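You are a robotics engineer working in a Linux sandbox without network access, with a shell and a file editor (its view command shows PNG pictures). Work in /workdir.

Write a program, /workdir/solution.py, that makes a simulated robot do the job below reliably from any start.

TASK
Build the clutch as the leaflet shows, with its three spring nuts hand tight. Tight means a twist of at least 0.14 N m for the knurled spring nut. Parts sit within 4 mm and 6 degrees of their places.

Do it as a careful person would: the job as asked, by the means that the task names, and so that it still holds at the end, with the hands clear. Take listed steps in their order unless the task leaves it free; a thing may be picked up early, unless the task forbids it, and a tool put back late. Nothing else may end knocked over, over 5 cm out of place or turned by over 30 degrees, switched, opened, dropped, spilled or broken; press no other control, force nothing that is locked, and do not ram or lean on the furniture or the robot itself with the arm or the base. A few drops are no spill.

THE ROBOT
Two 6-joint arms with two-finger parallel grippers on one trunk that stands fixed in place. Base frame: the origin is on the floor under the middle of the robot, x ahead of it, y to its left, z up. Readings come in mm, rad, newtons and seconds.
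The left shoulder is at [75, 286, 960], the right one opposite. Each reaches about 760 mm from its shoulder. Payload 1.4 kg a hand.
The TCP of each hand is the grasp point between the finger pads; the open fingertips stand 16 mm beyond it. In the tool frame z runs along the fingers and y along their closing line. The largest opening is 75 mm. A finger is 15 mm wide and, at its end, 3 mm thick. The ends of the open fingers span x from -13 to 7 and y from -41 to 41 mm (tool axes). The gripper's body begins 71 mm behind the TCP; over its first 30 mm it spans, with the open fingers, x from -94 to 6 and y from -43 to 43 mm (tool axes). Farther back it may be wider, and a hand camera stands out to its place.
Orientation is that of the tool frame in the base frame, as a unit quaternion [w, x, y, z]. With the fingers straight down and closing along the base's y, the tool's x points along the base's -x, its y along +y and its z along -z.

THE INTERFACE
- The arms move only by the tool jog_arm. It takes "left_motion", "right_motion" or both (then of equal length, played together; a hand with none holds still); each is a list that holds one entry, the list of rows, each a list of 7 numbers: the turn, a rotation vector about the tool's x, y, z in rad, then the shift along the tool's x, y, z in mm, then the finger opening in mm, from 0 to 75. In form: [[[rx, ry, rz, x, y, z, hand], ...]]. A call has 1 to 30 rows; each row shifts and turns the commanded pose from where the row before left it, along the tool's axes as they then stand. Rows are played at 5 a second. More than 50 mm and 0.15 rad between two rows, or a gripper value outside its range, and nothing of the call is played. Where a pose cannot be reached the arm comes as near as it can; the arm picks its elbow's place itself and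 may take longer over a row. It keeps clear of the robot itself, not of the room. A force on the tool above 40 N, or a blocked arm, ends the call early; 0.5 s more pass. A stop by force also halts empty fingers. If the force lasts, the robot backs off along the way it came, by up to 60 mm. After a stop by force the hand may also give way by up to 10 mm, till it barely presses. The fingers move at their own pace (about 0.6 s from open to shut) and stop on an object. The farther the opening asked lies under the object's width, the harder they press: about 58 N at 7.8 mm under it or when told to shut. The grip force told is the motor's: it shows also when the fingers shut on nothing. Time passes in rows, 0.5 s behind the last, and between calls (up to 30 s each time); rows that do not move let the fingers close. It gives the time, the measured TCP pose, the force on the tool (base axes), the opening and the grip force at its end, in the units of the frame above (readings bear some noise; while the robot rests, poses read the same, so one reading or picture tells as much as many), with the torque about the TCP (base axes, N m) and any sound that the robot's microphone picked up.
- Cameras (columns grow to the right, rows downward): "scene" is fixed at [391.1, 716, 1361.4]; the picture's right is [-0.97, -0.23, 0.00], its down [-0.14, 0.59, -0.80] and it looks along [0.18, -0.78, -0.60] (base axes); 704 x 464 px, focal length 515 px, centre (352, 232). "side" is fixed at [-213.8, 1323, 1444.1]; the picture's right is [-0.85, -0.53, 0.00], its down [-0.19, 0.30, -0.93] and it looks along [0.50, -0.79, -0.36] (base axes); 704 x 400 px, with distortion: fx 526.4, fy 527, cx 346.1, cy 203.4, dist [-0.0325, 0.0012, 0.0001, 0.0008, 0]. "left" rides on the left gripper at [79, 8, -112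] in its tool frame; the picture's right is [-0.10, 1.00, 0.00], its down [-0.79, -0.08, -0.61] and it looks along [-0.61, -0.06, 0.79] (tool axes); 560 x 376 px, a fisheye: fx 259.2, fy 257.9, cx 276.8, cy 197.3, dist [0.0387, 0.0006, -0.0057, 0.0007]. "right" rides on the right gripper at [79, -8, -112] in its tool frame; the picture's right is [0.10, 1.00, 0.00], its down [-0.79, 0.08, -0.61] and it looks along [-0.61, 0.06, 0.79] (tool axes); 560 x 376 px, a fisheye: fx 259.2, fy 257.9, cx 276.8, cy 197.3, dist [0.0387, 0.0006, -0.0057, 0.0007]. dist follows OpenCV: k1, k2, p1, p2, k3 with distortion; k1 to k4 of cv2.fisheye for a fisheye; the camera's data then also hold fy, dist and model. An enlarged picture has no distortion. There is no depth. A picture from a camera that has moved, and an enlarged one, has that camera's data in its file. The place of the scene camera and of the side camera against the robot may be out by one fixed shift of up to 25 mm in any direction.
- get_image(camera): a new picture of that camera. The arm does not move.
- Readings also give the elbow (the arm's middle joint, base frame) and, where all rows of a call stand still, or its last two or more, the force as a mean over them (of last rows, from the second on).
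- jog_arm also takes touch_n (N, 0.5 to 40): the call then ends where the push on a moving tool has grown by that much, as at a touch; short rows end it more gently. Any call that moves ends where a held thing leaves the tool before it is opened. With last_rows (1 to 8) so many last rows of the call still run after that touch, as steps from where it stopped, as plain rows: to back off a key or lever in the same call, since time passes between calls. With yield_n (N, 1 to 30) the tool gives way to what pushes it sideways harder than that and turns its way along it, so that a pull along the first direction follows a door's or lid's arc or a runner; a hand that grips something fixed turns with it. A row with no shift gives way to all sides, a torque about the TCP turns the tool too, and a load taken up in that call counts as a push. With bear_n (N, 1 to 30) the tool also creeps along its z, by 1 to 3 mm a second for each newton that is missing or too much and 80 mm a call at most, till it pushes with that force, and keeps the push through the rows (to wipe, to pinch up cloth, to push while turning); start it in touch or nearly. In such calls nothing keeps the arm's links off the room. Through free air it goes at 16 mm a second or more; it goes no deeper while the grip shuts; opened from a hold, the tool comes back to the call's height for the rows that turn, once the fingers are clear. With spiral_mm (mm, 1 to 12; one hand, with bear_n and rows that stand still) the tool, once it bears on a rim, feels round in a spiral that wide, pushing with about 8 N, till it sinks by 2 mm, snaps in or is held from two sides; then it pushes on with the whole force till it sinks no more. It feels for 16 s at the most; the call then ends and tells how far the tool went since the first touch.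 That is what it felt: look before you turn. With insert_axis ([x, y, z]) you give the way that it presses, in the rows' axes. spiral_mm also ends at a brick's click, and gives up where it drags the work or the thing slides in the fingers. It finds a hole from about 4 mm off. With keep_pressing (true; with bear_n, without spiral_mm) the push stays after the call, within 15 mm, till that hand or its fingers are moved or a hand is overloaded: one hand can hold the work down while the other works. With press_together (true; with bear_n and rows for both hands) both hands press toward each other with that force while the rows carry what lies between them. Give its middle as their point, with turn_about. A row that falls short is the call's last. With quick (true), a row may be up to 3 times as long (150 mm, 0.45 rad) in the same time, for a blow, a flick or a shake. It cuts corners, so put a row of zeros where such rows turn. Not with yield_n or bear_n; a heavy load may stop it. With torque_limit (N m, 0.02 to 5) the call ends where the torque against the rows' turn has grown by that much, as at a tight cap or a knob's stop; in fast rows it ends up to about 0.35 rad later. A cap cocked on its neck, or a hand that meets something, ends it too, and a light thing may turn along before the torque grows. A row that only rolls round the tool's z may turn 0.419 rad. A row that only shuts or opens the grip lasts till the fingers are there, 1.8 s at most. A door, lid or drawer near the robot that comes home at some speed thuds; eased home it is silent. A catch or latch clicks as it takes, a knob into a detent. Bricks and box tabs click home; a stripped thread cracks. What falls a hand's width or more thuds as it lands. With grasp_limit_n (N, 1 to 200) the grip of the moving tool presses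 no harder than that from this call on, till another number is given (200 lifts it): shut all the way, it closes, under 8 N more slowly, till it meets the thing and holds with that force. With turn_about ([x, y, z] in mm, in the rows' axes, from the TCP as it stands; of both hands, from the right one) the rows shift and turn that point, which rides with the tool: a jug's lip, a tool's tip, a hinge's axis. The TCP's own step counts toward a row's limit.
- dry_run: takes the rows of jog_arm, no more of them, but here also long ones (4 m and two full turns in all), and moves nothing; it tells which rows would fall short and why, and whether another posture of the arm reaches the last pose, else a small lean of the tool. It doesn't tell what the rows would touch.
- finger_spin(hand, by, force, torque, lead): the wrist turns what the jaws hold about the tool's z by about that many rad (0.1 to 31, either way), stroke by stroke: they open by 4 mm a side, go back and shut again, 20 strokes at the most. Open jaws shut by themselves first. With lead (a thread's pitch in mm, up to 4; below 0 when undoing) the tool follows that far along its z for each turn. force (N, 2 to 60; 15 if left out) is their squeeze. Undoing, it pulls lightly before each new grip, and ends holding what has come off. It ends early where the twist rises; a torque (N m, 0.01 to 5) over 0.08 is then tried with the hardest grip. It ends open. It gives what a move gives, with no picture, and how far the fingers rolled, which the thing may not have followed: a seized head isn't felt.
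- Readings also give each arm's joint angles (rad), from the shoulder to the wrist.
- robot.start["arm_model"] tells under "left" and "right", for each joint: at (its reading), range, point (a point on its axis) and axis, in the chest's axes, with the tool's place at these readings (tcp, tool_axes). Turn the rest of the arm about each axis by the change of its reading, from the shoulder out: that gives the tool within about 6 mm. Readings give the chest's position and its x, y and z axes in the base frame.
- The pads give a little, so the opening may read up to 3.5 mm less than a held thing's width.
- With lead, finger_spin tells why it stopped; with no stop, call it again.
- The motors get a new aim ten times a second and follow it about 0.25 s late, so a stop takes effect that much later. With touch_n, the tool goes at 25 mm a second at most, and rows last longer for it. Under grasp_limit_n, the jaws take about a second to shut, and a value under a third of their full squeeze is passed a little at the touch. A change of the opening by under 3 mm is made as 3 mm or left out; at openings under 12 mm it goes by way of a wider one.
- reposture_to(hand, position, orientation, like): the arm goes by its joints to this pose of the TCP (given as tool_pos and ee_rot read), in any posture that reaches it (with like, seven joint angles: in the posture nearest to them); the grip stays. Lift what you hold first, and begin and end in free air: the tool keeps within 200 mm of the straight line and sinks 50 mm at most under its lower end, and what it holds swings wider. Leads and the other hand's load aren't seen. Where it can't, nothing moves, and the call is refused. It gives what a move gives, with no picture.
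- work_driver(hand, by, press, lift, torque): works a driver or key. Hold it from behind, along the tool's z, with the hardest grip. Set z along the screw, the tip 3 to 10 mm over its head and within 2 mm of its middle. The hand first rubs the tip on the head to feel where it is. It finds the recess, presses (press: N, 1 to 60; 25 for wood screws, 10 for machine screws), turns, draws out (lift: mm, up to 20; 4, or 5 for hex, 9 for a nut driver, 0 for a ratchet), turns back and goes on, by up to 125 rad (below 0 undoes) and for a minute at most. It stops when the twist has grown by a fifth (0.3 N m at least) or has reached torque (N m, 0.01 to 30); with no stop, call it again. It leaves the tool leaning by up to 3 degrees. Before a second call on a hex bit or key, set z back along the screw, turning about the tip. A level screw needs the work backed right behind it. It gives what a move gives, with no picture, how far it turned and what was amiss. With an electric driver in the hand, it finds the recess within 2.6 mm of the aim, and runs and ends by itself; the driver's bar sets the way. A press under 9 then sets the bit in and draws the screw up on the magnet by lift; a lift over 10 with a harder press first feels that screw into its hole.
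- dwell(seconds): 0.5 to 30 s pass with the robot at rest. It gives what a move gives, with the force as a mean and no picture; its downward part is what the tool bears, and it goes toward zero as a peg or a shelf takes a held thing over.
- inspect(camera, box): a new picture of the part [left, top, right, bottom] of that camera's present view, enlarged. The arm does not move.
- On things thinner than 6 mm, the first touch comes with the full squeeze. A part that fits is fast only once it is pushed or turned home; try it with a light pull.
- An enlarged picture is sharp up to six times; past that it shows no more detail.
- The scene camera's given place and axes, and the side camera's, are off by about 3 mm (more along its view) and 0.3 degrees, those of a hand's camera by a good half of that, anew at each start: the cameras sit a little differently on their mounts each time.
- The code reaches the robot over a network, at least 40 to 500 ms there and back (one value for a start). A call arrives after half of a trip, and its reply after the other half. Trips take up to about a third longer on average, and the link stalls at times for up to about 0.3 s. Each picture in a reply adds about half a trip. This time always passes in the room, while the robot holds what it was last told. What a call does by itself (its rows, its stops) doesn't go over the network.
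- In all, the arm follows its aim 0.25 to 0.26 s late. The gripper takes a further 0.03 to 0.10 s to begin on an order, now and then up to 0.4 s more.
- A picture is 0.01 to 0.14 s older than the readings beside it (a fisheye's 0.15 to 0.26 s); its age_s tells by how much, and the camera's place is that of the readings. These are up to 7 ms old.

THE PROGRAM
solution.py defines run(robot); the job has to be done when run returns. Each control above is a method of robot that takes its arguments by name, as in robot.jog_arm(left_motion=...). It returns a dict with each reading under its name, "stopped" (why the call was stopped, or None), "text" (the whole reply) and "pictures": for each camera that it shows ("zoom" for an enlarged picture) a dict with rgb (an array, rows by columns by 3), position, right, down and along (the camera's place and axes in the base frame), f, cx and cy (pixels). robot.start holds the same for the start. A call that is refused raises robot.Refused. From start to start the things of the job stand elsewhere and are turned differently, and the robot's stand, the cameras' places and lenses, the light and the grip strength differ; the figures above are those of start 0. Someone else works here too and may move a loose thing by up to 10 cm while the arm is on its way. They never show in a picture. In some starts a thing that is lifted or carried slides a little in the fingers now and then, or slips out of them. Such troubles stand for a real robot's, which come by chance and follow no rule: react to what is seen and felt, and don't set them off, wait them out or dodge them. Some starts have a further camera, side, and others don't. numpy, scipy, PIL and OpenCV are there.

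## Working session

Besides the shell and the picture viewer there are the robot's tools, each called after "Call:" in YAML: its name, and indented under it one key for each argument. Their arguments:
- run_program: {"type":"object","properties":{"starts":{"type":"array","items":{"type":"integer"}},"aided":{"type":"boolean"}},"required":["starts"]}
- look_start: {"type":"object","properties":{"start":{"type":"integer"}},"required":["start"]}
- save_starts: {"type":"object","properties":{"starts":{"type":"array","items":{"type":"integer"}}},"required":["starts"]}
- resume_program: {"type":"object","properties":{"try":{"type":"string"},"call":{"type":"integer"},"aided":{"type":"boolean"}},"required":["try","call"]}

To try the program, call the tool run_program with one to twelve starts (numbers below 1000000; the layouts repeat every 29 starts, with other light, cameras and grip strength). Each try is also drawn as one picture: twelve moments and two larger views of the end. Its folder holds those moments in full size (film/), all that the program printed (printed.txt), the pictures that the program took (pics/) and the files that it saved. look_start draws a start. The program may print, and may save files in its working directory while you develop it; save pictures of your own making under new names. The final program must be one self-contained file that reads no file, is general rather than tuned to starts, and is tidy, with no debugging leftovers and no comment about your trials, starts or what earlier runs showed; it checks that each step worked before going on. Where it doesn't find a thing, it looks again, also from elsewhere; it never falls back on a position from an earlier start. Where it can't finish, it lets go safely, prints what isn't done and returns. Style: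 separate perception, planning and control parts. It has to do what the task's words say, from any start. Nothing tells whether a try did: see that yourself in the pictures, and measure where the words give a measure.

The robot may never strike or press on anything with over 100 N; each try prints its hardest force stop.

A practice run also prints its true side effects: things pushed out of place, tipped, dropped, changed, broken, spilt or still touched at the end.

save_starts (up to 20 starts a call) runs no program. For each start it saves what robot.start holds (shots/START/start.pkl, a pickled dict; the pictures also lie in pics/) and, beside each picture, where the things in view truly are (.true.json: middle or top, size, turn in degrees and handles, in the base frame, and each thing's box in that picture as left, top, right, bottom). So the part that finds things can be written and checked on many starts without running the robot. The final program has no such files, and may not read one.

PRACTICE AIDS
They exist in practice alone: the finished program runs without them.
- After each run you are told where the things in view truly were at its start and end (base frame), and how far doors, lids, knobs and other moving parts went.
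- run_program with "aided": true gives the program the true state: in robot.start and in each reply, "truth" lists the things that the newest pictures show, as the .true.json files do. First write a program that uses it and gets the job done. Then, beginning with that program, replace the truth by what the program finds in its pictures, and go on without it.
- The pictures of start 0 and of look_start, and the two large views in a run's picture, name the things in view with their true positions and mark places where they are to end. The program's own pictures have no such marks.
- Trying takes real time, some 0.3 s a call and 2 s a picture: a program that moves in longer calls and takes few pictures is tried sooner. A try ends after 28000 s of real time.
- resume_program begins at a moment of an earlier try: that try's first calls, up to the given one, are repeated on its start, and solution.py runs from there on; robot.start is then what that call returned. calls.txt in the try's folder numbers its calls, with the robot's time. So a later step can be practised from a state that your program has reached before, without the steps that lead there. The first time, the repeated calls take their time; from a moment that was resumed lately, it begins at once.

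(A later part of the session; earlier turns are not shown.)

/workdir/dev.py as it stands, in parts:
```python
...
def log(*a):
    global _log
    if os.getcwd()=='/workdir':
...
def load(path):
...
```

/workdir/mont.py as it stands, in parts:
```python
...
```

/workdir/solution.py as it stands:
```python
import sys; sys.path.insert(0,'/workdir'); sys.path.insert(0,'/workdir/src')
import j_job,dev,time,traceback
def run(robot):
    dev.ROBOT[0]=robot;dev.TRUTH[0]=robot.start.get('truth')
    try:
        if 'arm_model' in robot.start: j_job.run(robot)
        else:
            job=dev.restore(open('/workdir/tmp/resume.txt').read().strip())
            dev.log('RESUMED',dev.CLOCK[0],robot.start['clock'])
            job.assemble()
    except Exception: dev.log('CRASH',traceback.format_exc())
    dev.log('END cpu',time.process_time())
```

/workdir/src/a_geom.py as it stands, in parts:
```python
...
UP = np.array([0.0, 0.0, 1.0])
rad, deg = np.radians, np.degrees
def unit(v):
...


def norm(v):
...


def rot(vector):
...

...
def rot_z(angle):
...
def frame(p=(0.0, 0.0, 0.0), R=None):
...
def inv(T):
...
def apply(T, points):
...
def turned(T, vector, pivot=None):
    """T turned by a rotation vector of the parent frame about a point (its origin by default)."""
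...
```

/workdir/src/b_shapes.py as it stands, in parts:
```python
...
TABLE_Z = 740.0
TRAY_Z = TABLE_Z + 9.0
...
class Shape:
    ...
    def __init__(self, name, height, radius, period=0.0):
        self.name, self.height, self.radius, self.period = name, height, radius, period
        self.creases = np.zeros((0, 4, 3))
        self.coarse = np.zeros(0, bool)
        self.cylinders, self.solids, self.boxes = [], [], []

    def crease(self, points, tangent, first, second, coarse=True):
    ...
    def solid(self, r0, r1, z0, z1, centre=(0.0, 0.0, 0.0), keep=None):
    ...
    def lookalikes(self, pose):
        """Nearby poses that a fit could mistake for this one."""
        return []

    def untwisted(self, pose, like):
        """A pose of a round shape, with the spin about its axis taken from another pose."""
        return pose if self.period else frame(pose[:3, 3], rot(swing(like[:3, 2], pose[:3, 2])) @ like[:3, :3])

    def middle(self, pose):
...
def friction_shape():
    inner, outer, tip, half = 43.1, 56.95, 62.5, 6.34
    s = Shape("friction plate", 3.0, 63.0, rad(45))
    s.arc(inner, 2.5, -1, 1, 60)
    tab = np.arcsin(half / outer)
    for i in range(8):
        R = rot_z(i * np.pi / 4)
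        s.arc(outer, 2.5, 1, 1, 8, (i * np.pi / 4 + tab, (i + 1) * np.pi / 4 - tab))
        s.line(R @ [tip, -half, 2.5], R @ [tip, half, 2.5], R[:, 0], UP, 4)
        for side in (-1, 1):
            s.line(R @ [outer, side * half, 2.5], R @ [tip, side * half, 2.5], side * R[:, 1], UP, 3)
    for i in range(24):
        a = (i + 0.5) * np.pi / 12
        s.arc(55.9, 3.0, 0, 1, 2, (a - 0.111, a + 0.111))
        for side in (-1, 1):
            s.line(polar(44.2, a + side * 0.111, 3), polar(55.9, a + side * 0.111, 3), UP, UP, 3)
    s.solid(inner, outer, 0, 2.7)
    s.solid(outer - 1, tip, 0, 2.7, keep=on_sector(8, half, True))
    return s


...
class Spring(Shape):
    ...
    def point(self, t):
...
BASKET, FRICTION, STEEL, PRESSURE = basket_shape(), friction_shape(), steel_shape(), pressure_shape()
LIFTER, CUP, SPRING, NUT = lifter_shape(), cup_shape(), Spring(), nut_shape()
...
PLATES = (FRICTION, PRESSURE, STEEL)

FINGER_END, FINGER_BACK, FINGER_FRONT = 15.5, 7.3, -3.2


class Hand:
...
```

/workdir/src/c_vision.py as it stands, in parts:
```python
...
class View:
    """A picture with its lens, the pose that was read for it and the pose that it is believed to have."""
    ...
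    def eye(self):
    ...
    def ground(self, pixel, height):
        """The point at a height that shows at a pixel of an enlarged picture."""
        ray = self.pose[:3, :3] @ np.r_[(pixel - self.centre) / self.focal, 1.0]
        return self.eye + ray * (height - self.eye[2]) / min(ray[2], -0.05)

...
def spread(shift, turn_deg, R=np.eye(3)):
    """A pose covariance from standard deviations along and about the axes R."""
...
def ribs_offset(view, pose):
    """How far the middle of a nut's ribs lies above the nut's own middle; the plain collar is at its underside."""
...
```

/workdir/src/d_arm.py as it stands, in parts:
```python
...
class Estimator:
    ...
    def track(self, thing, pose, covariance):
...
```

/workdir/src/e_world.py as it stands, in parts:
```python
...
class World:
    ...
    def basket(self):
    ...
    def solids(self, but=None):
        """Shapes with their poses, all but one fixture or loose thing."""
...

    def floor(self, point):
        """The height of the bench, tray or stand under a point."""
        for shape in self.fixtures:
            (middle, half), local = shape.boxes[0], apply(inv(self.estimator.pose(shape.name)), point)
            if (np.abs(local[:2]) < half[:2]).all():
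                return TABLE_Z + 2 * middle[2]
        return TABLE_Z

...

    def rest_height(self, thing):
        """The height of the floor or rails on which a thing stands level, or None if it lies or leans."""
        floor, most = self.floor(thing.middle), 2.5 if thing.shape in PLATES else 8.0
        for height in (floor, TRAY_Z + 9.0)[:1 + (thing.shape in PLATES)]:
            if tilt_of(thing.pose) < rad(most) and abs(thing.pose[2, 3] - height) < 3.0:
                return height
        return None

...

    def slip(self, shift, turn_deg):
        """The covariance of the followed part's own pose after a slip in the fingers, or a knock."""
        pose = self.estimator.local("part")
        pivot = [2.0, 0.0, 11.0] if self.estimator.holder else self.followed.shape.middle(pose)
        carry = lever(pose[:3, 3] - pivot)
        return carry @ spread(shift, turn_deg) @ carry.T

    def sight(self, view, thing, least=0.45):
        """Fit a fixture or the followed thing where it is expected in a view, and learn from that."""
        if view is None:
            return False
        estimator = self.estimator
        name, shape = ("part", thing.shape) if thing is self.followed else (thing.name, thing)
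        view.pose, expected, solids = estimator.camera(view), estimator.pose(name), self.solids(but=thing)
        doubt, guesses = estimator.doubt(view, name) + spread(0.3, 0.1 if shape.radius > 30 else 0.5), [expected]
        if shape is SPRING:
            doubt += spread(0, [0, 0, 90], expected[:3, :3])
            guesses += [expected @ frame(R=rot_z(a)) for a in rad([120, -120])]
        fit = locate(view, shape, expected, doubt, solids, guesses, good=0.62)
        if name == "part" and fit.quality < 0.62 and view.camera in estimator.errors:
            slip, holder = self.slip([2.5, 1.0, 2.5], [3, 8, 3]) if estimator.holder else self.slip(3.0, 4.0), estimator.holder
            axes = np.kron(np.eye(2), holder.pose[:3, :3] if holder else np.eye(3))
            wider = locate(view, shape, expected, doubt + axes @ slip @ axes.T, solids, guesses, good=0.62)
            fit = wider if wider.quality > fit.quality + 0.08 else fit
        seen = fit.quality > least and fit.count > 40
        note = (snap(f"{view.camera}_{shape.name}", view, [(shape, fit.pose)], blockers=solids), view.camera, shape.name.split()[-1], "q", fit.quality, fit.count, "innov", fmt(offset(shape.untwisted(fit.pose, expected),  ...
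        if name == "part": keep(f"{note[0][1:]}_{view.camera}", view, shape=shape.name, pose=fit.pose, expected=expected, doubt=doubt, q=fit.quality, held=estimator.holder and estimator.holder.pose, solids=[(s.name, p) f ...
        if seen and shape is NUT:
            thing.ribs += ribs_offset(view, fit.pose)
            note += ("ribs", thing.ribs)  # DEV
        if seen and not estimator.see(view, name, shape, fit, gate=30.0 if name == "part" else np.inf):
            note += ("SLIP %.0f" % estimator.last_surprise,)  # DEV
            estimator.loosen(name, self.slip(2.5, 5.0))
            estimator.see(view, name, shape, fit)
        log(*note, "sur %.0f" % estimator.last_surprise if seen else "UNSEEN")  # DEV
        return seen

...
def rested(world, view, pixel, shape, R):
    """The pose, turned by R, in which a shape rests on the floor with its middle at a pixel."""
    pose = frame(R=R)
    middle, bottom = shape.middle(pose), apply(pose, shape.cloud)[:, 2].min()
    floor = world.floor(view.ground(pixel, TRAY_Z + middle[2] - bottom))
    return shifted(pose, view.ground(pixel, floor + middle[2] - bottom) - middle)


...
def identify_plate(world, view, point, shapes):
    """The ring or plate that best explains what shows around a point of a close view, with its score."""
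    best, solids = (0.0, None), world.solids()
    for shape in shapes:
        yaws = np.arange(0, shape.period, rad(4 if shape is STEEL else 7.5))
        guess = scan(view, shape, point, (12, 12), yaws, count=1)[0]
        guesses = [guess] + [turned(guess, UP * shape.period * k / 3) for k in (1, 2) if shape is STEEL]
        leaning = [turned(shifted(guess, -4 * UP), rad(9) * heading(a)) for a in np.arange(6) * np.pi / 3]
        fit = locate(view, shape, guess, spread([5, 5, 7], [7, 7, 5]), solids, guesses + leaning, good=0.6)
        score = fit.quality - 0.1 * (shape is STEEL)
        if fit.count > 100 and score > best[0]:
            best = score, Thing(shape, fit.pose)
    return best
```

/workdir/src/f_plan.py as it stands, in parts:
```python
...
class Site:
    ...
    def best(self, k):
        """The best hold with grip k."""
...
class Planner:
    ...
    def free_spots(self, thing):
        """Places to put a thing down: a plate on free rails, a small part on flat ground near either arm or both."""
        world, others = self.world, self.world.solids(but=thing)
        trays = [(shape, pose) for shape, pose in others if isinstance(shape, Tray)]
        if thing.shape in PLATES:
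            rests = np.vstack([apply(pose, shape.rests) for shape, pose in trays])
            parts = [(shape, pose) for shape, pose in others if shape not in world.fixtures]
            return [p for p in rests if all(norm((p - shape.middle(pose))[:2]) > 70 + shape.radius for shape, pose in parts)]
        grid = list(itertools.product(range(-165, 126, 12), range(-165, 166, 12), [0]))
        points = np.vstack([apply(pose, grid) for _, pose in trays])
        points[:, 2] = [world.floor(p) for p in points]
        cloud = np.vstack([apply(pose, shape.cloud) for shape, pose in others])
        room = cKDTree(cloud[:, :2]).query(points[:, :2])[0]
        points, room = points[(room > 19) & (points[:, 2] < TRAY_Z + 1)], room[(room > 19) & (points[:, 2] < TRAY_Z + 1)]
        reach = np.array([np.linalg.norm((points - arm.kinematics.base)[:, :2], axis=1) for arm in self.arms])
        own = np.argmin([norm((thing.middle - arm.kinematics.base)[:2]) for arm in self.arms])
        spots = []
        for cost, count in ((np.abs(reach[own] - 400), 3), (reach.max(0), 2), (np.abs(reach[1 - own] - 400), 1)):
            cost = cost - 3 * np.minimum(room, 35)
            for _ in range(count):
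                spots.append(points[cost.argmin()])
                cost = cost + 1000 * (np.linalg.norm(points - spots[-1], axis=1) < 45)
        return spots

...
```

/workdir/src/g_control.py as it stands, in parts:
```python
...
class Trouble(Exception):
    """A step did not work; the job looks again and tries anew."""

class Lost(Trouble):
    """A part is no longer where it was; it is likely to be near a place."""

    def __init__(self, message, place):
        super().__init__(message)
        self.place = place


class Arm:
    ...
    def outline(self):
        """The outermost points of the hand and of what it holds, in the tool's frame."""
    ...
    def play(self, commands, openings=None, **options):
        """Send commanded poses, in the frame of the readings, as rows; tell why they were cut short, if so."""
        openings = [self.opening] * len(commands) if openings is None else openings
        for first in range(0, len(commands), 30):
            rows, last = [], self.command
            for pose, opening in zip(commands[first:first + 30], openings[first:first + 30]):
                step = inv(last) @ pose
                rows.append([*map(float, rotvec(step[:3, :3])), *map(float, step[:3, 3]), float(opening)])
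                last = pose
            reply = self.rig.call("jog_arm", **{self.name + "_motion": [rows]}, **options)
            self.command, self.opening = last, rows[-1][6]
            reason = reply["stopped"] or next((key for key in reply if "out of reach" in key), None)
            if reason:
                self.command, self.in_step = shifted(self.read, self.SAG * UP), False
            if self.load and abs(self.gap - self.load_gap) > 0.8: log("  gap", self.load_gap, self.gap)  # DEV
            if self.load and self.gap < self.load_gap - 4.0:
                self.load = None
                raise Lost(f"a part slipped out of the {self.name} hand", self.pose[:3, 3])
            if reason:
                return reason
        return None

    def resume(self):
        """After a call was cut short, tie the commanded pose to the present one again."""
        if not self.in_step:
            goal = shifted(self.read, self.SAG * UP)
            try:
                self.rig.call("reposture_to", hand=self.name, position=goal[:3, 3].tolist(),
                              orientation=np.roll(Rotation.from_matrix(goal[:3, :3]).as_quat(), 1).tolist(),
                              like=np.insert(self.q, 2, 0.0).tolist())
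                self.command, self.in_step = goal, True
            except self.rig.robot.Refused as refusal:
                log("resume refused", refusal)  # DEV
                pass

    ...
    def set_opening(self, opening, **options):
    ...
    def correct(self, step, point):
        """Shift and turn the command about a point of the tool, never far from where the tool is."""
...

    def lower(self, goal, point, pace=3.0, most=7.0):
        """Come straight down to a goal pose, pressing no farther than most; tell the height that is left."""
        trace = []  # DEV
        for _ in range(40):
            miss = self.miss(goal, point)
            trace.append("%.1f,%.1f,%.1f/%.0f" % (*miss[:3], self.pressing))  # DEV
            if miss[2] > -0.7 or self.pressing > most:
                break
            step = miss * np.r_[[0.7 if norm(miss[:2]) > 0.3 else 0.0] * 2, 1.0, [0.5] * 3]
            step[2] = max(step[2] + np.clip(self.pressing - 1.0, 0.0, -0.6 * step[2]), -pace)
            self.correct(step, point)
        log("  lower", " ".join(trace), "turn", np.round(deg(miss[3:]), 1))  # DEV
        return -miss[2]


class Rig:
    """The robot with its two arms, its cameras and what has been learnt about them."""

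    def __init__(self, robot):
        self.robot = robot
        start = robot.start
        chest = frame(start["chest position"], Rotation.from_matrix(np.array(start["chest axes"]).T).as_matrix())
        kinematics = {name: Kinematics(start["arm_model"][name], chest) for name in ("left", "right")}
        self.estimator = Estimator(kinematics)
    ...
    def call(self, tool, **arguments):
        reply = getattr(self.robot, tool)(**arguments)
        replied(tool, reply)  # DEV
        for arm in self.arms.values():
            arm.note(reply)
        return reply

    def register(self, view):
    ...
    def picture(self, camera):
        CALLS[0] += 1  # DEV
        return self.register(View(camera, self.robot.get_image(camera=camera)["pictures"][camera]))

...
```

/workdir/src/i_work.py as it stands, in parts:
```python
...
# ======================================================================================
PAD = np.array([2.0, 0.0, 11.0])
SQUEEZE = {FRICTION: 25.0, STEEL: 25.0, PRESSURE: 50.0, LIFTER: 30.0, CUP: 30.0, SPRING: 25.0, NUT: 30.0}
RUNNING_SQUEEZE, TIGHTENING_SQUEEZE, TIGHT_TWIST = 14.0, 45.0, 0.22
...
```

```bash
cd /workdir && ls -l --time-style=full-iso runs/025_start2/cp/0.pkl runs/025_start2/cp/15.pkl runs/025_start2/log.txt runs/025_start2/film.png solution.py | cut -c20-; du -sh runs/025_start2/*; awk '$1>=30 && $1<=80' runs/025_start2/log.txt | grep -v travel | cut -c1-150; awk '$1>=1001 && $1<=1100' runs/025_start2/log.txt | grep -v 'travel\|settle' | cut -c1-250
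```

```text
agent 3242391 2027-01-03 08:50:37.482391094 +0000 runs/025_start2/cp/0.pkl
agent 3242616 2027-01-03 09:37:19.500049621 +0000 runs/025_start2/cp/15.pkl
agent 1595561 1970-01-01 00:00:00.000000000 +0000 runs/025_start2/film.png
agent   86776 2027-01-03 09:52:32.969391104 +0000 runs/025_start2/log.txt
agent     538 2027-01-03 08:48:27.649726033 +0000 solution.py
24K	runs/025_start2/calls.txt
50M	runs/025_start2/cp
38M	runs/025_start2/dbg
3.4M	runs/025_start2/film
1.6M	runs/025_start2/film.png
92K	runs/025_start2/log.txt
171M	runs/025_start2/pics
0	runs/025_start2/printed.txt
4.0K	runs/025_start2/solution.py
121M	runs/025_start2/views
  38 c22 #12 right basket q 0.71 1045 innov [-11.1  -1.9  -8.6] [-1.6  1.5 -0. ] sur 1
  41 c24 #13 right basket q 0.73 981 innov [0.6 0.2 0.4] [ 0.2 -0.1  0. ] sur 0
  45 c26 #14 right basket q 0.75 976 innov [-0.3  1.4  2.4] [ 0.1 -0.2  0.1] sur 2
  51 c28 #15 discover right parts tray q 0.68 502 [ 550.3 -267.2  738.3] tilt 0.4 yaw -0.0
  51 c29 #16 right tray q 0.68 502 innov [ 0.  -0.  -0.3] [-0.   0.1  0. ] sur 0
  51 c30 #17 identify_plate 0.83 friction plate [ 626.7 -191.3  759.4] tilt 0.1 yaw -0.0
  51 c31 #18 identify_plate 0.29 pressure plate [ 441.3 -171.5  754.6] tilt 8.5 yaw 14.6
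  51 c32 #19 identify_small 0.75 clutch spring [ 439.9 -391.4  747.3] tilt 1.5 yaw 90.0
  51 c33 #20 identify_small 0.68 clutch spring [ 464.3 -175.6  748.8] tilt 0.6 yaw -1.1
  51 c34 #21 identify_small 0.73 knurled spring nut [ 413.1 -356.1  749.6] tilt 0.7 yaw -0.0
  51 c35 #22 identify_small 0.78 spring cup [ 421.  -184.9  749. ] tilt 0.1 yaw -0.0
  51 c36 #23 identify_small 0.52 knurled spring nut [ 423.  -130.   749.8] tilt 3.9 yaw 0.0
  51 c37 #24 identify_small 0.07 clutch lifter [ 629.1 -292.8  748.4] tilt 0.5 yaw -0.0
  51 c38 #25 identify_small 0.00 None None
  51 c39 #26 identify_small 0.64 knurled spring nut [ 420.  -271.2  748.9] tilt 0.3 yaw -0.0
  51 c40 #27 identify_small 0.79 spring cup [ 506.5 -216.   749.1] tilt 0.2 yaw 0.0
  51 c40 search ['clutch spring', 'clutch lifter', 'spring cup', 'pressure plate'] [ 452. -176.  740.]
  66 c42 #28 right basket q 0.76 967 innov [-3.7  4.8  0.4] [0.1 0.  0.2] sur 2
  66 c43 #29 right tray q 0.77 196 innov [-0.6  2.  -0.7] [ 0.  -0.   0.2] sur 3
  66 c44 #30 identify_plate 0.30 pressure plate [ 446.1 -196.2  755.3] tilt 6.4 yaw 73.0
  66 c45 #31 identify_small 0.74 clutch spring [ 542.5 -282.1  748.2] tilt 2.5 yaw 0.7
  66 c45 search ['clutch lifter', 'spring cup', 'pressure plate'] [ 452. -346.  740.]
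  72 c47 #32 right tray q 0.71 237 innov [-0.  -1.2  0.4] [-0.  -0.1 -0.1] sur 1
  72 c48 #33 identify_plate 0.29 pressure plate [ 464.8 -396.4  752.9] tilt 14.7 yaw 90.6
  72 c49 #34 identify_small 0.80 spring cup [ 541.  -393.2  749.9] tilt 0.3 yaw -0.0
  72 c50 #35 identify_small 0.00 None None
  72 c51 #36 identify_small 0.79 clutch lifter [ 530.2 -350.3  749.9] tilt 0.6 yaw -0.0
  72 c51 search ['pressure plate'] [422. -36. 740.]
  79 c53 #37 right basket q 0.73 894 innov [-1.1  0.8 -0. ] [0.2 0.2 0. ] sur 1
  79 c55 #38 identify_plate 0.46 pressure plate [297.  -46.  757.4] tilt 10.7 yaw 95.5
  79 c55 SURVEYED missing []
  79 c55 CHECKPOINT 0
1001 c742 #330 right nut q 0.75 98 innov [ 0.4  0.2 -0.1] [ 0.3 -0.2 -0. ] ribs 1.80 sur 0
1001 c742 in hand [-0.3  0.1  0.5] [-0.1 -0.1  0.1]
1001 c742 placing [ 0.  24.  88.2] tilt 0.0 yaw 90.0 pitch 45 cost 0.22
1008 c745 #331 right basket q 0.68 464 innov [-0.6  1.2 -0.2] [ 0.1 -0.   0.1] sur 1
1008 c746 #332 right nut q 0.73 98 innov [ 0.2  0.2 -0.1] [-0.1  0.1  0. ] ribs 1.09 sur 0
1008 c747 #333 left basket q 0.58 544 innov [-0.1 -0.1 -0. ] [ 0.  0. -0.] sur 0
1008 c747 #334 left nut q 0.70 69 innov [-0.1  0.2 -0.4] [ 0.1 -0.2  0. ] ribs 1.09 sur 4
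1013 c751 #335 right basket q 0.72 459 innov [-0.3  0.5 -0.4] [-0.1 -0.   0.1] sur 2
1013 c752 #336 right nut q 0.76 98 innov [ 0.1  0.1 -0. ] [-0.1  0.1 -0. ] ribs 0.80 sur 0
1013 c753 #337 left basket q 0.58 527 innov [0.  0.1 0.1] [-0.  0.  0.] sur 0
1013 c753 #338 left nut q 0.73 65 innov [-0.2 -0.  -0.1] [ 0.1 -0.2  0. ] ribs 0.80 sur 2
1013 c753   lined [-0.6  0.7 -0.1] [-0.1  0.2 -0. ]
1016 c755 #339 right basket q 0.71 459 innov [-0.2  0.1 -0.4] [-0.  -0.   0.1] sur 2
1016 c756 #340 right nut q 0.75 98 innov [ 0.1  0.1 -0. ] [-0.1  0.2  0. ] ribs -0.14 sur 0
1016 c756   lined [-0.   0.1  0.7] [ 0.  -0.5 -0.2]
1023 c762   lower -0.0,0.1,-8.6/-1 0.9,-1.6,-5.4/-1 0.3,-1.5,-3.5/0 -0.9,-1.4,-3.5/3 -1.7,-2.4,-3.5/5 -2.2,-1.1,-3.7/6 -2.1,-1.1,-3.6/7 turn [-0.6  0.8 -0. ]
1023 c763   TRUTH lowered (array([-1.1,  1.5,  0.6]), 'tilt', 1, 'believed 1', 'z', [831.0, 845.0])
1023 c763 BLOCKED 3.64
1035 c773 #341 right basket q 0.67 494 innov [ 0.9 -0.3  0.4] [-0.1 -0.2 -0.1] sur 3
1035 c774 #342 right nut q 0.77 98 innov [ 0.1  0.2 -0.1] [-0.   0.3 -0. ] ribs -0.66 sur 0
1035 c775 #343 left basket q 0.58 525 innov [-0.   0.   0.1] [-0.  0.  0.] sur 0
1035 c775 #344 left nut q 0.70 67 innov [-0.1  0.3 -0.4] [ 0.1 -0.4 -0. ] ribs -0.66 sur 4
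1035 c775   lined [ 1.1 -0.9  0.1] [ 0.   0.1 -0. ]
1041 c780 #345 right basket q 0.71 441 innov [ 0.2 -1.3 -0.8] [-0.   0.  -0.1] sur 12
1041 c781 #346 right nut q 0.74 98 innov [ 0.2  0.1 -0. ] [-0.   0.2  0. ] ribs -1.43 sur 1
1041 c781   lined [ 0.3 -1.  -1.4] [-0.   0.  -0.1]
1043 c783 #347 right basket q 0.71 456 innov [ 0.4 -0.4 -0.4] [-0. -0. -0.] sur 2
1043 c784 #348 right nut q 0.76 98 innov [0.1 0.1 0. ] [-0.   0.1 -0. ] ribs -1.96 sur 0
1043 c784   lined [-0.  -0.6 -1.5] [ 0.   0.  -0.1]
1047 c788 #349 right basket q 0.70 458 innov [ 0.1 -0.2 -0.3] [ 0.  0. -0.] sur 1
1047 c789 #350 right nut q 0.77 98 innov [ 0.1  0.1 -0. ] [0.  0.1 0. ] ribs -2.86 sur 0
1047 c789   lined [ 0.4 -0.3 -1.4] [-0.1 -0.2 -0.1]
1057 c797   lower 0.4,-0.3,-10.7/-2 -1.0,-0.1,-11.0/1 0.9,0.5,-5.8/-1 0.1,0.7,-3.2/-1 -0.8,-0.5,-3.3/3 -1.1,0.1,-3.2/4 -0.9,-0.1,-3.1/5 -0.9,-0.1,-3.0/6 -1.0,-0.0,-3.0/8 turn [-0.1  0.3  0. ]
1057 c798   TRUTH lowered (array([-1. ,  0.6,  0.2]), 'tilt', 0, 'believed 0', 'z', [831.0, 844.0])
1057 c798 BLOCKED 3.03
1064 c805 #351 right basket q 0.71 455 innov [-0.   0.1 -0.4] [-0.  -0.   0.1] sur 0
1064 c806 #352 right nut q 0.75 98 innov [ 0.1  0.1 -0. ] [-0.   0.1  0. ] ribs -3.28 sur 0
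1064 c807 #353 left basket q 0.58 530 innov [0.  0.1 0.1] [-0.  0.  0.] sur 0
1064 c807 #354 left nut q 0.72 65 innov [-0.2  0.1 -0.2] [ 0.1 -0.3 -0. ] ribs -3.28 sur 2
1064 c807   lined [-0.1 -0.3 -1. ] [-0.1 -0.  -0.2]
1073 c813   lower -0.1,-0.3,-10.3/-1 -0.3,-0.8,-7.8/-0 -0.7,1.0,-6.0/1 -1.0,1.7,-4.3/2 -0.9,-1.0,-3.4/4 -2.2,-1.1,-3.8/6 -1.9,-1.2,-3.7/7 turn [-0.5  0.6 -0.1]
1073 c814   TRUTH lowered (array([ 0.4, -0.3,  0.6]), 'tilt', 1, 'believed 1', 'z', [831.0, 845.0])
1073 c814 BLOCKED 3.69
1081 c821 #355 right basket q 0.71 455 innov [-0.3  0.3 -0.4] [-0.1 -0.   0. ] sur 1
1081 c822 #356 right nut q 0.76 98 innov [0.1 0.  0. ] [-0.1  0.2 -0. ] ribs -4.20 sur 0
1081 c823 #357 left basket q 0.58 535 innov [-0.   0.1  0.1] [-0.  0.  0.] sur 0
1081 c823 #358 left nut q 0.72 65 innov [-0.1  0.1 -0.2] [ 0.1 -0.3  0. ] ribs -4.20 sur 2
1081 c823   lined [-0.4  0.1 -2. ] [0.2 0.  0.1]
1090 c830   lower -0.4,0.1,-11.3/0 -1.5,-0.1,-11.4/3 -0.5,-0.4,-6.6/1 0.4,-0.1,-3.2/1 -0.7,-0.9,-1.0/2 -0.6,-1.3,-1.0/2 -0.8,-0.1,-0.7/2 -0.7,-0.3,-0.7/2 turn [-0.2  0.5 -0.1]
1090 c831   TRUTH lowered (array([-0.1, -0. ,  0.6]), 'tilt', 0, 'believed 1', 'z', [828.0, 841.0])
1093 c832 release [-0.7 23.6 87.5] tilt 0.6 yaw 50.7
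1100 c837 #359 left basket q 0.56 546 innov [-0.   0.1  0.2] [0. 0. 0.] sur 0
1100 c838 #360 right basket q 0.64 509 innov [ 0.9 -1.7 -0. ] [-0.   0.  -0.2] sur 2
1100 c838 seated ['#361', '#362'] 0.72(88,t1) 0.72(88,t1) [ 0.  24.  87.7] tilt 0.7 yaw 50.7
1100 c839   TRUTH seated (array([-0.1, -0.5,  0.3]), 'tilt', 0, 'believed 0', 'z', [828.0, 841.0])
1100 c839 strokes right pitch 60 stroke 90
```

```bash
cd /workdir && ls runs/025_start2/dbg | sed -n '16p;18p;33p;38p;32p' && d=runs/025_start2/dbg && python3 mont.py tmp/m.png 2 0.9 $d/016_* $d/032_* $d/037_* $d/038_* && ls runs/025_start2/views | head -20
```

```text
016_right_parts_tray.jpg
018_identify_plate.jpg
032_right_parts_tray.jpg
033_identify_plate.jpg
038_identify_plate.jpg
014_wide.pkl
015_identify_plate.pkl
016_identify_plate.pkl
017_identify_plate.pkl
018_identify_plate.pkl
019_identify_small.pkl
029_wide.pkl
030_identify_plate.pkl
031_identify_plate.pkl
032_identify_small.pkl
033_identify_small.pkl
034_identify_small.pkl
035_identify_small.pkl
036_identify_small.pkl
037_identify_small.pkl
038_identify_small.pkl
039_identify_small.pkl
040_identify_small.pkl
043_wide.pkl
044_identify_plate.pkl
```

View /workdir/tmp/m.png

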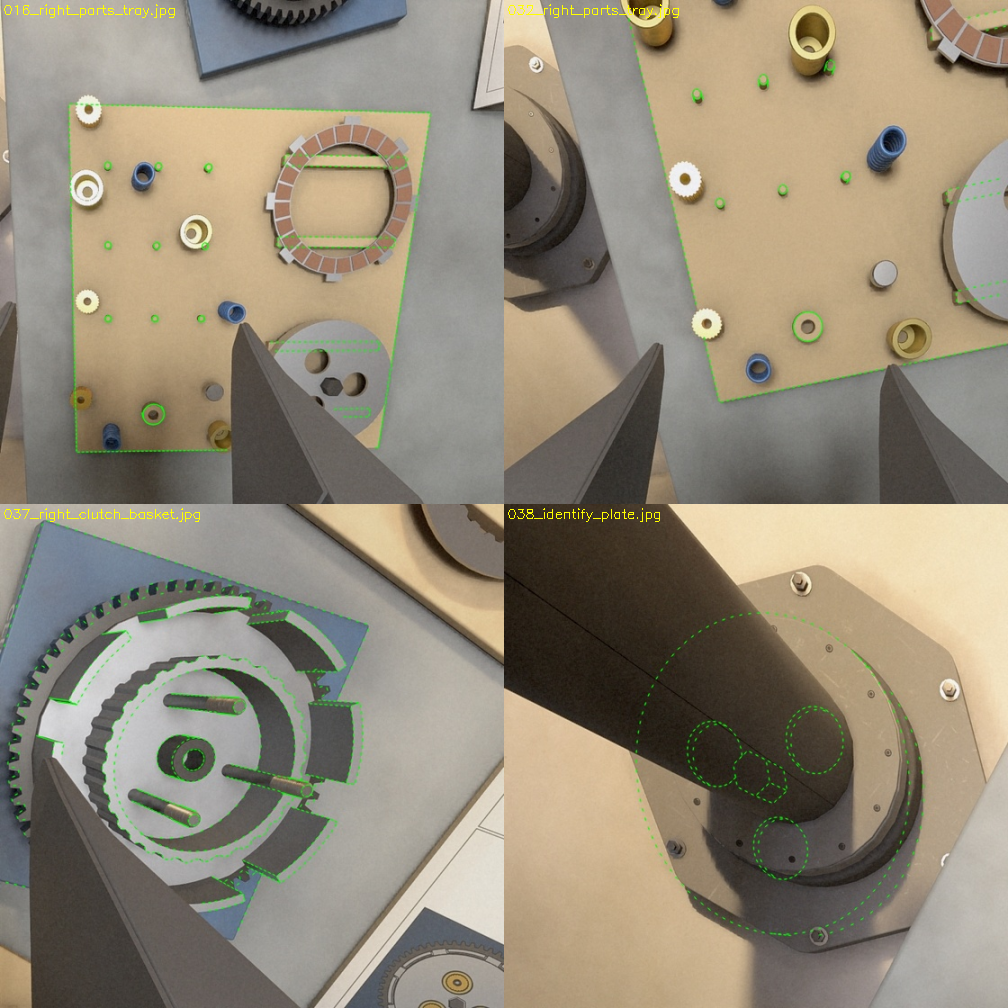

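```bash
cd /workdir && cat > ed.py <<'E'
def sub(path,a,b,n=1):
    path='/workdir/src/'+path if '/' not in path and path!='dev.py' else path
    s=open(path).read(); assert s.count(a)>=1,(path,a); open(path,'w').write(s.replace(a,b,n))
def block(path,start,end,new):
    """replace from the line that starts with `start` up to (not including) the line that starts with `end` (None = end of file)"""
    path='/workdir/src/'+path
    s=open(path).read(); i=s.index('\n'+start)+1; j=len(s) if end is None else s.index('\n'+end,i)+1
    open(path,'w').write(s[:i]+new+s[j:])
E
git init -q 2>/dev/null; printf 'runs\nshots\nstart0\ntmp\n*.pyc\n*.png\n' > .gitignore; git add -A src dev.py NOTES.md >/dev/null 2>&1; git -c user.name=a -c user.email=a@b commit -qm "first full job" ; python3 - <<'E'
from ed import *
# ---- shapes
sub('b_shapes.py','''        self.cylinders, self.solids, self.boxes = [], [], []
''','''        self.cylinders, self.solids, self.boxes, self.false_turns = [], [], [], []
''')
sub('b_shapes.py','''        """Nearby poses that a fit could mistake for this one."""
        return []
''','''        """Nearby poses that a fit could mistake for this one."""
        return [pose @ frame(R=rot_z(a)) for a in self.false_turns]

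    def flipped(self, pose):
        return pose @ turned(np.eye(4), [np.pi, 0, 0], self.height / 2 * UP)
''')
sub('b_shapes.py','''    s.solid(inner, outer, 0, 2.7)
''','''    s.false_turns = rad([15, -15])
    s.solid(inner, outer, 0, 2.7)
''')
sub('c_vision.py','''        """The point at a height that shows at a pixel of an enlarged picture."""
        ray = self.pose[:3, :3] @ np.r_[(pixel - self.centre) / self.focal, 1.0]
        return self.eye + ray * (height - self.eye[2]) / min(ray[2], -0.05)''','''        """The point at a height (or at each of some heights) that shows at a pixel of an enlarged picture."""
        ray = self.pose[:3, :3] @ np.r_[(pixel - self.centre) / self.focal, 1.0]
        return self.eye + np.multiply.outer((height - self.eye[2]) / min(ray[2], -0.05), ray)''')
# ---- world
block('e_world.py','    def floor(','    def rest_height','''    def floor(self, points):
        """The height of the bench, tray, stand or clutch under points; rails, pegs and thin walls do not count."""
        heights = np.full(np.shape(points)[:-1], TABLE_Z)
        for shape, pose in self.solids()[:len(self.fixtures) + len(self.built)]:
            local = apply(inv(pose), points)[..., :2]
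            r = np.linalg.norm(local, axis=-1)
            tops = [((np.abs(local) < half[:2]).all(-1), middle[2] + half[2]) for middle, half in shape.boxes[:1]]
            tops += [((r0 <= r) & (r < r1), top) for _, r0, r1, _, top, _ in shape.solids if r1 - r0 > 10]
            for under, top in tops:
                heights = np.maximum(heights, under * (pose[2, 3] + top))
        return heights

    def bench(self):
        """The corners of the part of the bench top that the job has to itself."""
        trays = [self.estimator.pose(shape.name) for shape in self.fixtures if shape is not BASKET]
        return np.vstack([apply(pose, list(itertools.product((-190, 175), (-260, 260), [0]))) for pose in trays])

    def on_bench(self, point):
        corners = self.bench()[:, :2]
        return bool(((corners.min(0) < point[:2]) & (point[:2] < corners.max(0))).all())

    def on_clutch(self, thing):
        return norm((thing.middle - self.basket[:3, 3])[:2]) < 62.0 + thing.shape.radius / 2

    def rests(self, but=None):
        """The places on the trays' rails that no part takes up."""
        parts = [(shape, pose) for shape, pose in self.solids(but) if shape not in self.fixtures]
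        rests = [p for tray in self.fixtures if tray is not BASKET for p in apply(self.estimator.pose(tray.name), tray.rests)]
        return [p for p in rests if all(norm((p - shape.middle(pose))[:2]) > 66 + shape.radius for shape, pose in parts)]

''')
sub('e_world.py','floor, most = self.floor(thing.middle), 2.5','floor, most = float(self.floor(thing.middle)), 2.5')
sub('e_world.py','''    def slip(self, shift''','''    def assume_hanging(self):
        """Take the held plate to hang by its faces from the fingertips."""
        holder = self.estimator.holder
        below = PAD + 50.0 * unit((-UP @ holder.pose[:3, :3]) * [1, 0, 1])
        self.estimator.track("part", frame(below, rot([np.pi / 2, 0, 0])), spread([8, 1, 8], [2, 10, 2]))
        self.estimator.holder = holder

    def slip(self, shift''')
sub('e_world.py','pivot = [2.0, 0.0, 11.0] if','pivot = PAD if')
sub('b_shapes.py','FINGER_END, FINGER_BACK, FINGER_FRONT = 15.5, 7.3, -3.2\n','FINGER_END, FINGER_BACK, FINGER_FRONT = 15.5, 7.3, -3.2\nPAD = np.array([2.0, 0.0, 11.0])\n')
sub('i_work.py','PAD = np.array([2.0, 0.0, 11.0])\n','')
sub('e_world.py','''        """Fit a fixture or the followed thing where it is expected in a view, and learn from that."""
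        if view is None:
            return False''','''        """Fit a fixture or the followed thing where it is expected in a view, and learn from that.

        Tell whether it is there, or None if too little of it would show."""
        if view is None:
            return None''')
sub('e_world.py','seen = fit.quality > least and fit.count > 40\n','seen = fit.quality > least and fit.count > 30\n')
sub('e_world.py','''        if seen and shape is NUT:
            thing.ribs += ribs_offset(view, fit.pose)
            note += ("ribs", thing.ribs)  # DEV''','''        if seen and shape is NUT and not estimator.holder:
            thing.ribs += ribs_offset(view, fit.pose)
            note += ("ribs", ribs_offset(view, fit.pose), thing.ribs)  # DEV''')
sub('e_world.py','''"UNSEEN")  # DEV
        return seen''','''"UNSEEN")  # DEV
        return seen or (None if len(view.outline(shape, expected, solids)[0]) < 45 else False)''')
sub('e_world.py','''    floor = world.floor(view.ground(pixel, TRAY_Z + middle[2] - bottom))
''','''    heights = TABLE_Z + np.arange(70.0, -1.0, -1.0)
    floors = world.floor(view.ground(pixel, heights + middle[2] - bottom))
    floor = floors[np.argmax(floors >= heights)]
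''')
sub('e_world.py','''        if fit.count > 100 and score > best[0]:''','''        if fit.count > 100 and score > best[0] and world.on_bench(fit.pose[:3, 3]):''')
# ---- planner
block('f_plan.py','        world, others = self.world, self.world.solids(but=thing)','        grid = list(','''        world, others = self.world, self.world.solids(but=thing)
        if thing.shape in PLATES:
            return sorted(world.rests(but=thing), key=lambda rest: norm(rest - thing.middle))
        trays = [(shape, pose) for shape, pose in others if isinstance(shape, Tray)]
''')
sub('f_plan.py','points[:, 2] = [world.floor(p) for p in points]','points[:, 2] = world.floor(points)')
# ---- control
sub('g_control.py','''class Lost(Trouble):''','''class Swung(Trouble):
    """The fingers have closed in on a part, but they still hold it."""


class Lost(Trouble):''')
sub('g_control.py','''            if self.load and self.gap < self.load_gap - 4.0:
                self.load = None
                raise Lost(f"a part slipped out of the {self.name} hand", self.pose[:3, 3])
            if reason:
                return reason
        return None
''','''            self.check_load()
            if reason:
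                return reason
        return None

    def check_load(self):
        if self.load and self.gap < self.load_gap - min(4.5, self.load_gap / 2):
            load, self.load = self.load, None
            self.set_opening(self.opening)
            if self.gap < 0.6:
                raise Lost(f"the {load.name} slipped out of the {self.name} hand", self.pose[:3, 3])
            self.load, self.load_gap = load, self.gap
            raise Swung(f"the {load.name} has swung round in the {self.name} hand")
''')
block('g_control.py','    def lower(','class Rig','''    def lower(self, goal, point, pace=3.0, most=7.0, patience=1):
        """Come straight down to a goal pose, pressing no farther than most; tell the height that is left.

        Where it is held up, the tool keeps feeling toward the goal's vertical for some more steps."""
        trace = []  # DEV
        for _ in range(60):
            miss = self.miss(goal, point)
            trace.append("%.1f,%.1f,%.1f/%.0f" % (*miss[:3], self.pressing))  # DEV
            patience -= self.pressing > most - 1.5
            if miss[2] > -0.7 or patience < 0:
                break
            step = miss * np.r_[[0.7 if norm(miss[:2]) > 0.3 else 0.0] * 2, 1.0, [0.5] * 3]
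            step[2] = max(step[2] + np.clip(self.pressing - 1.0, 0.0, -0.6 * step[2]), -pace, self.pressing - most)
            self.correct(step, point)
        log("  lower", " ".join(trace), "turn", np.round(deg(miss[3:]), 1))  # DEV
        return -miss[2]


''')
sub('g_control.py','''        reply = getattr(self.robot, tool)(**arguments)
''','''        try:
            reply = getattr(self.robot, tool)(**arguments)
        except self.robot.Refused as refusal:
            raise Trouble(f"{tool} was refused: {refusal}") from refusal
''')
sub('g_control.py','''            except self.rig.robot.Refused as refusal:
                log("resume refused", refusal)  # DEV
                pass''','''            except Trouble as refusal:
                log("resume refused", refusal)  # DEV
                pass''')
sub('g_control.py','''        CALLS[0] += 1  # DEV
        return self.register(View(camera, self.robot.get_image(camera=camera)["pictures"][camera]))''','''        return self.register(View(camera, self.call("get_image", camera=camera)["pictures"][camera]))''')
sub('g_control.py','''        CALLS[0] += 1  # DEV
        return self.register(View(camera, self.robot.inspect(camera=camera, box=box)["pictures"]["zoom"]))''','''        return self.register(View(camera, self.call("inspect", camera=camera, box=box)["pictures"]["zoom"]))''')
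E
python3 - <<'E'
import pickle,glob
# do picture replies carry the arm readings?
print(open('/workdir/runs/025_start2/calls.txt').read()[:300])
E
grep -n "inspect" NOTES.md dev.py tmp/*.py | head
```

```text
1 0.2 s inspect
2 0.7 s inspect
3 1.1 s get_image
4 2.6 s inspect
5 5.0 s jog_arm
6 9.3 s jog_arm
7 9.5 s inspect
8 12.3 s jog_arm
9 12.5 s inspect
10 16.5 s jog_arm
11 16.7 s inspect
12 21.1 s jog_arm
13 21.3 s inspect
14 22.4 s inspect
15 23.3 s inspect
16 24.4 s inspect
17 25.5 s inspect
18 26.6 
dev.py:42:    if tool in('inspect','get_image'):return
tmp/e_control_old.py:144:        return self.register(View(camera, self.robot.inspect(camera=camera, box=box)["pictures"]["zoom"]))bash: git: command not found
```

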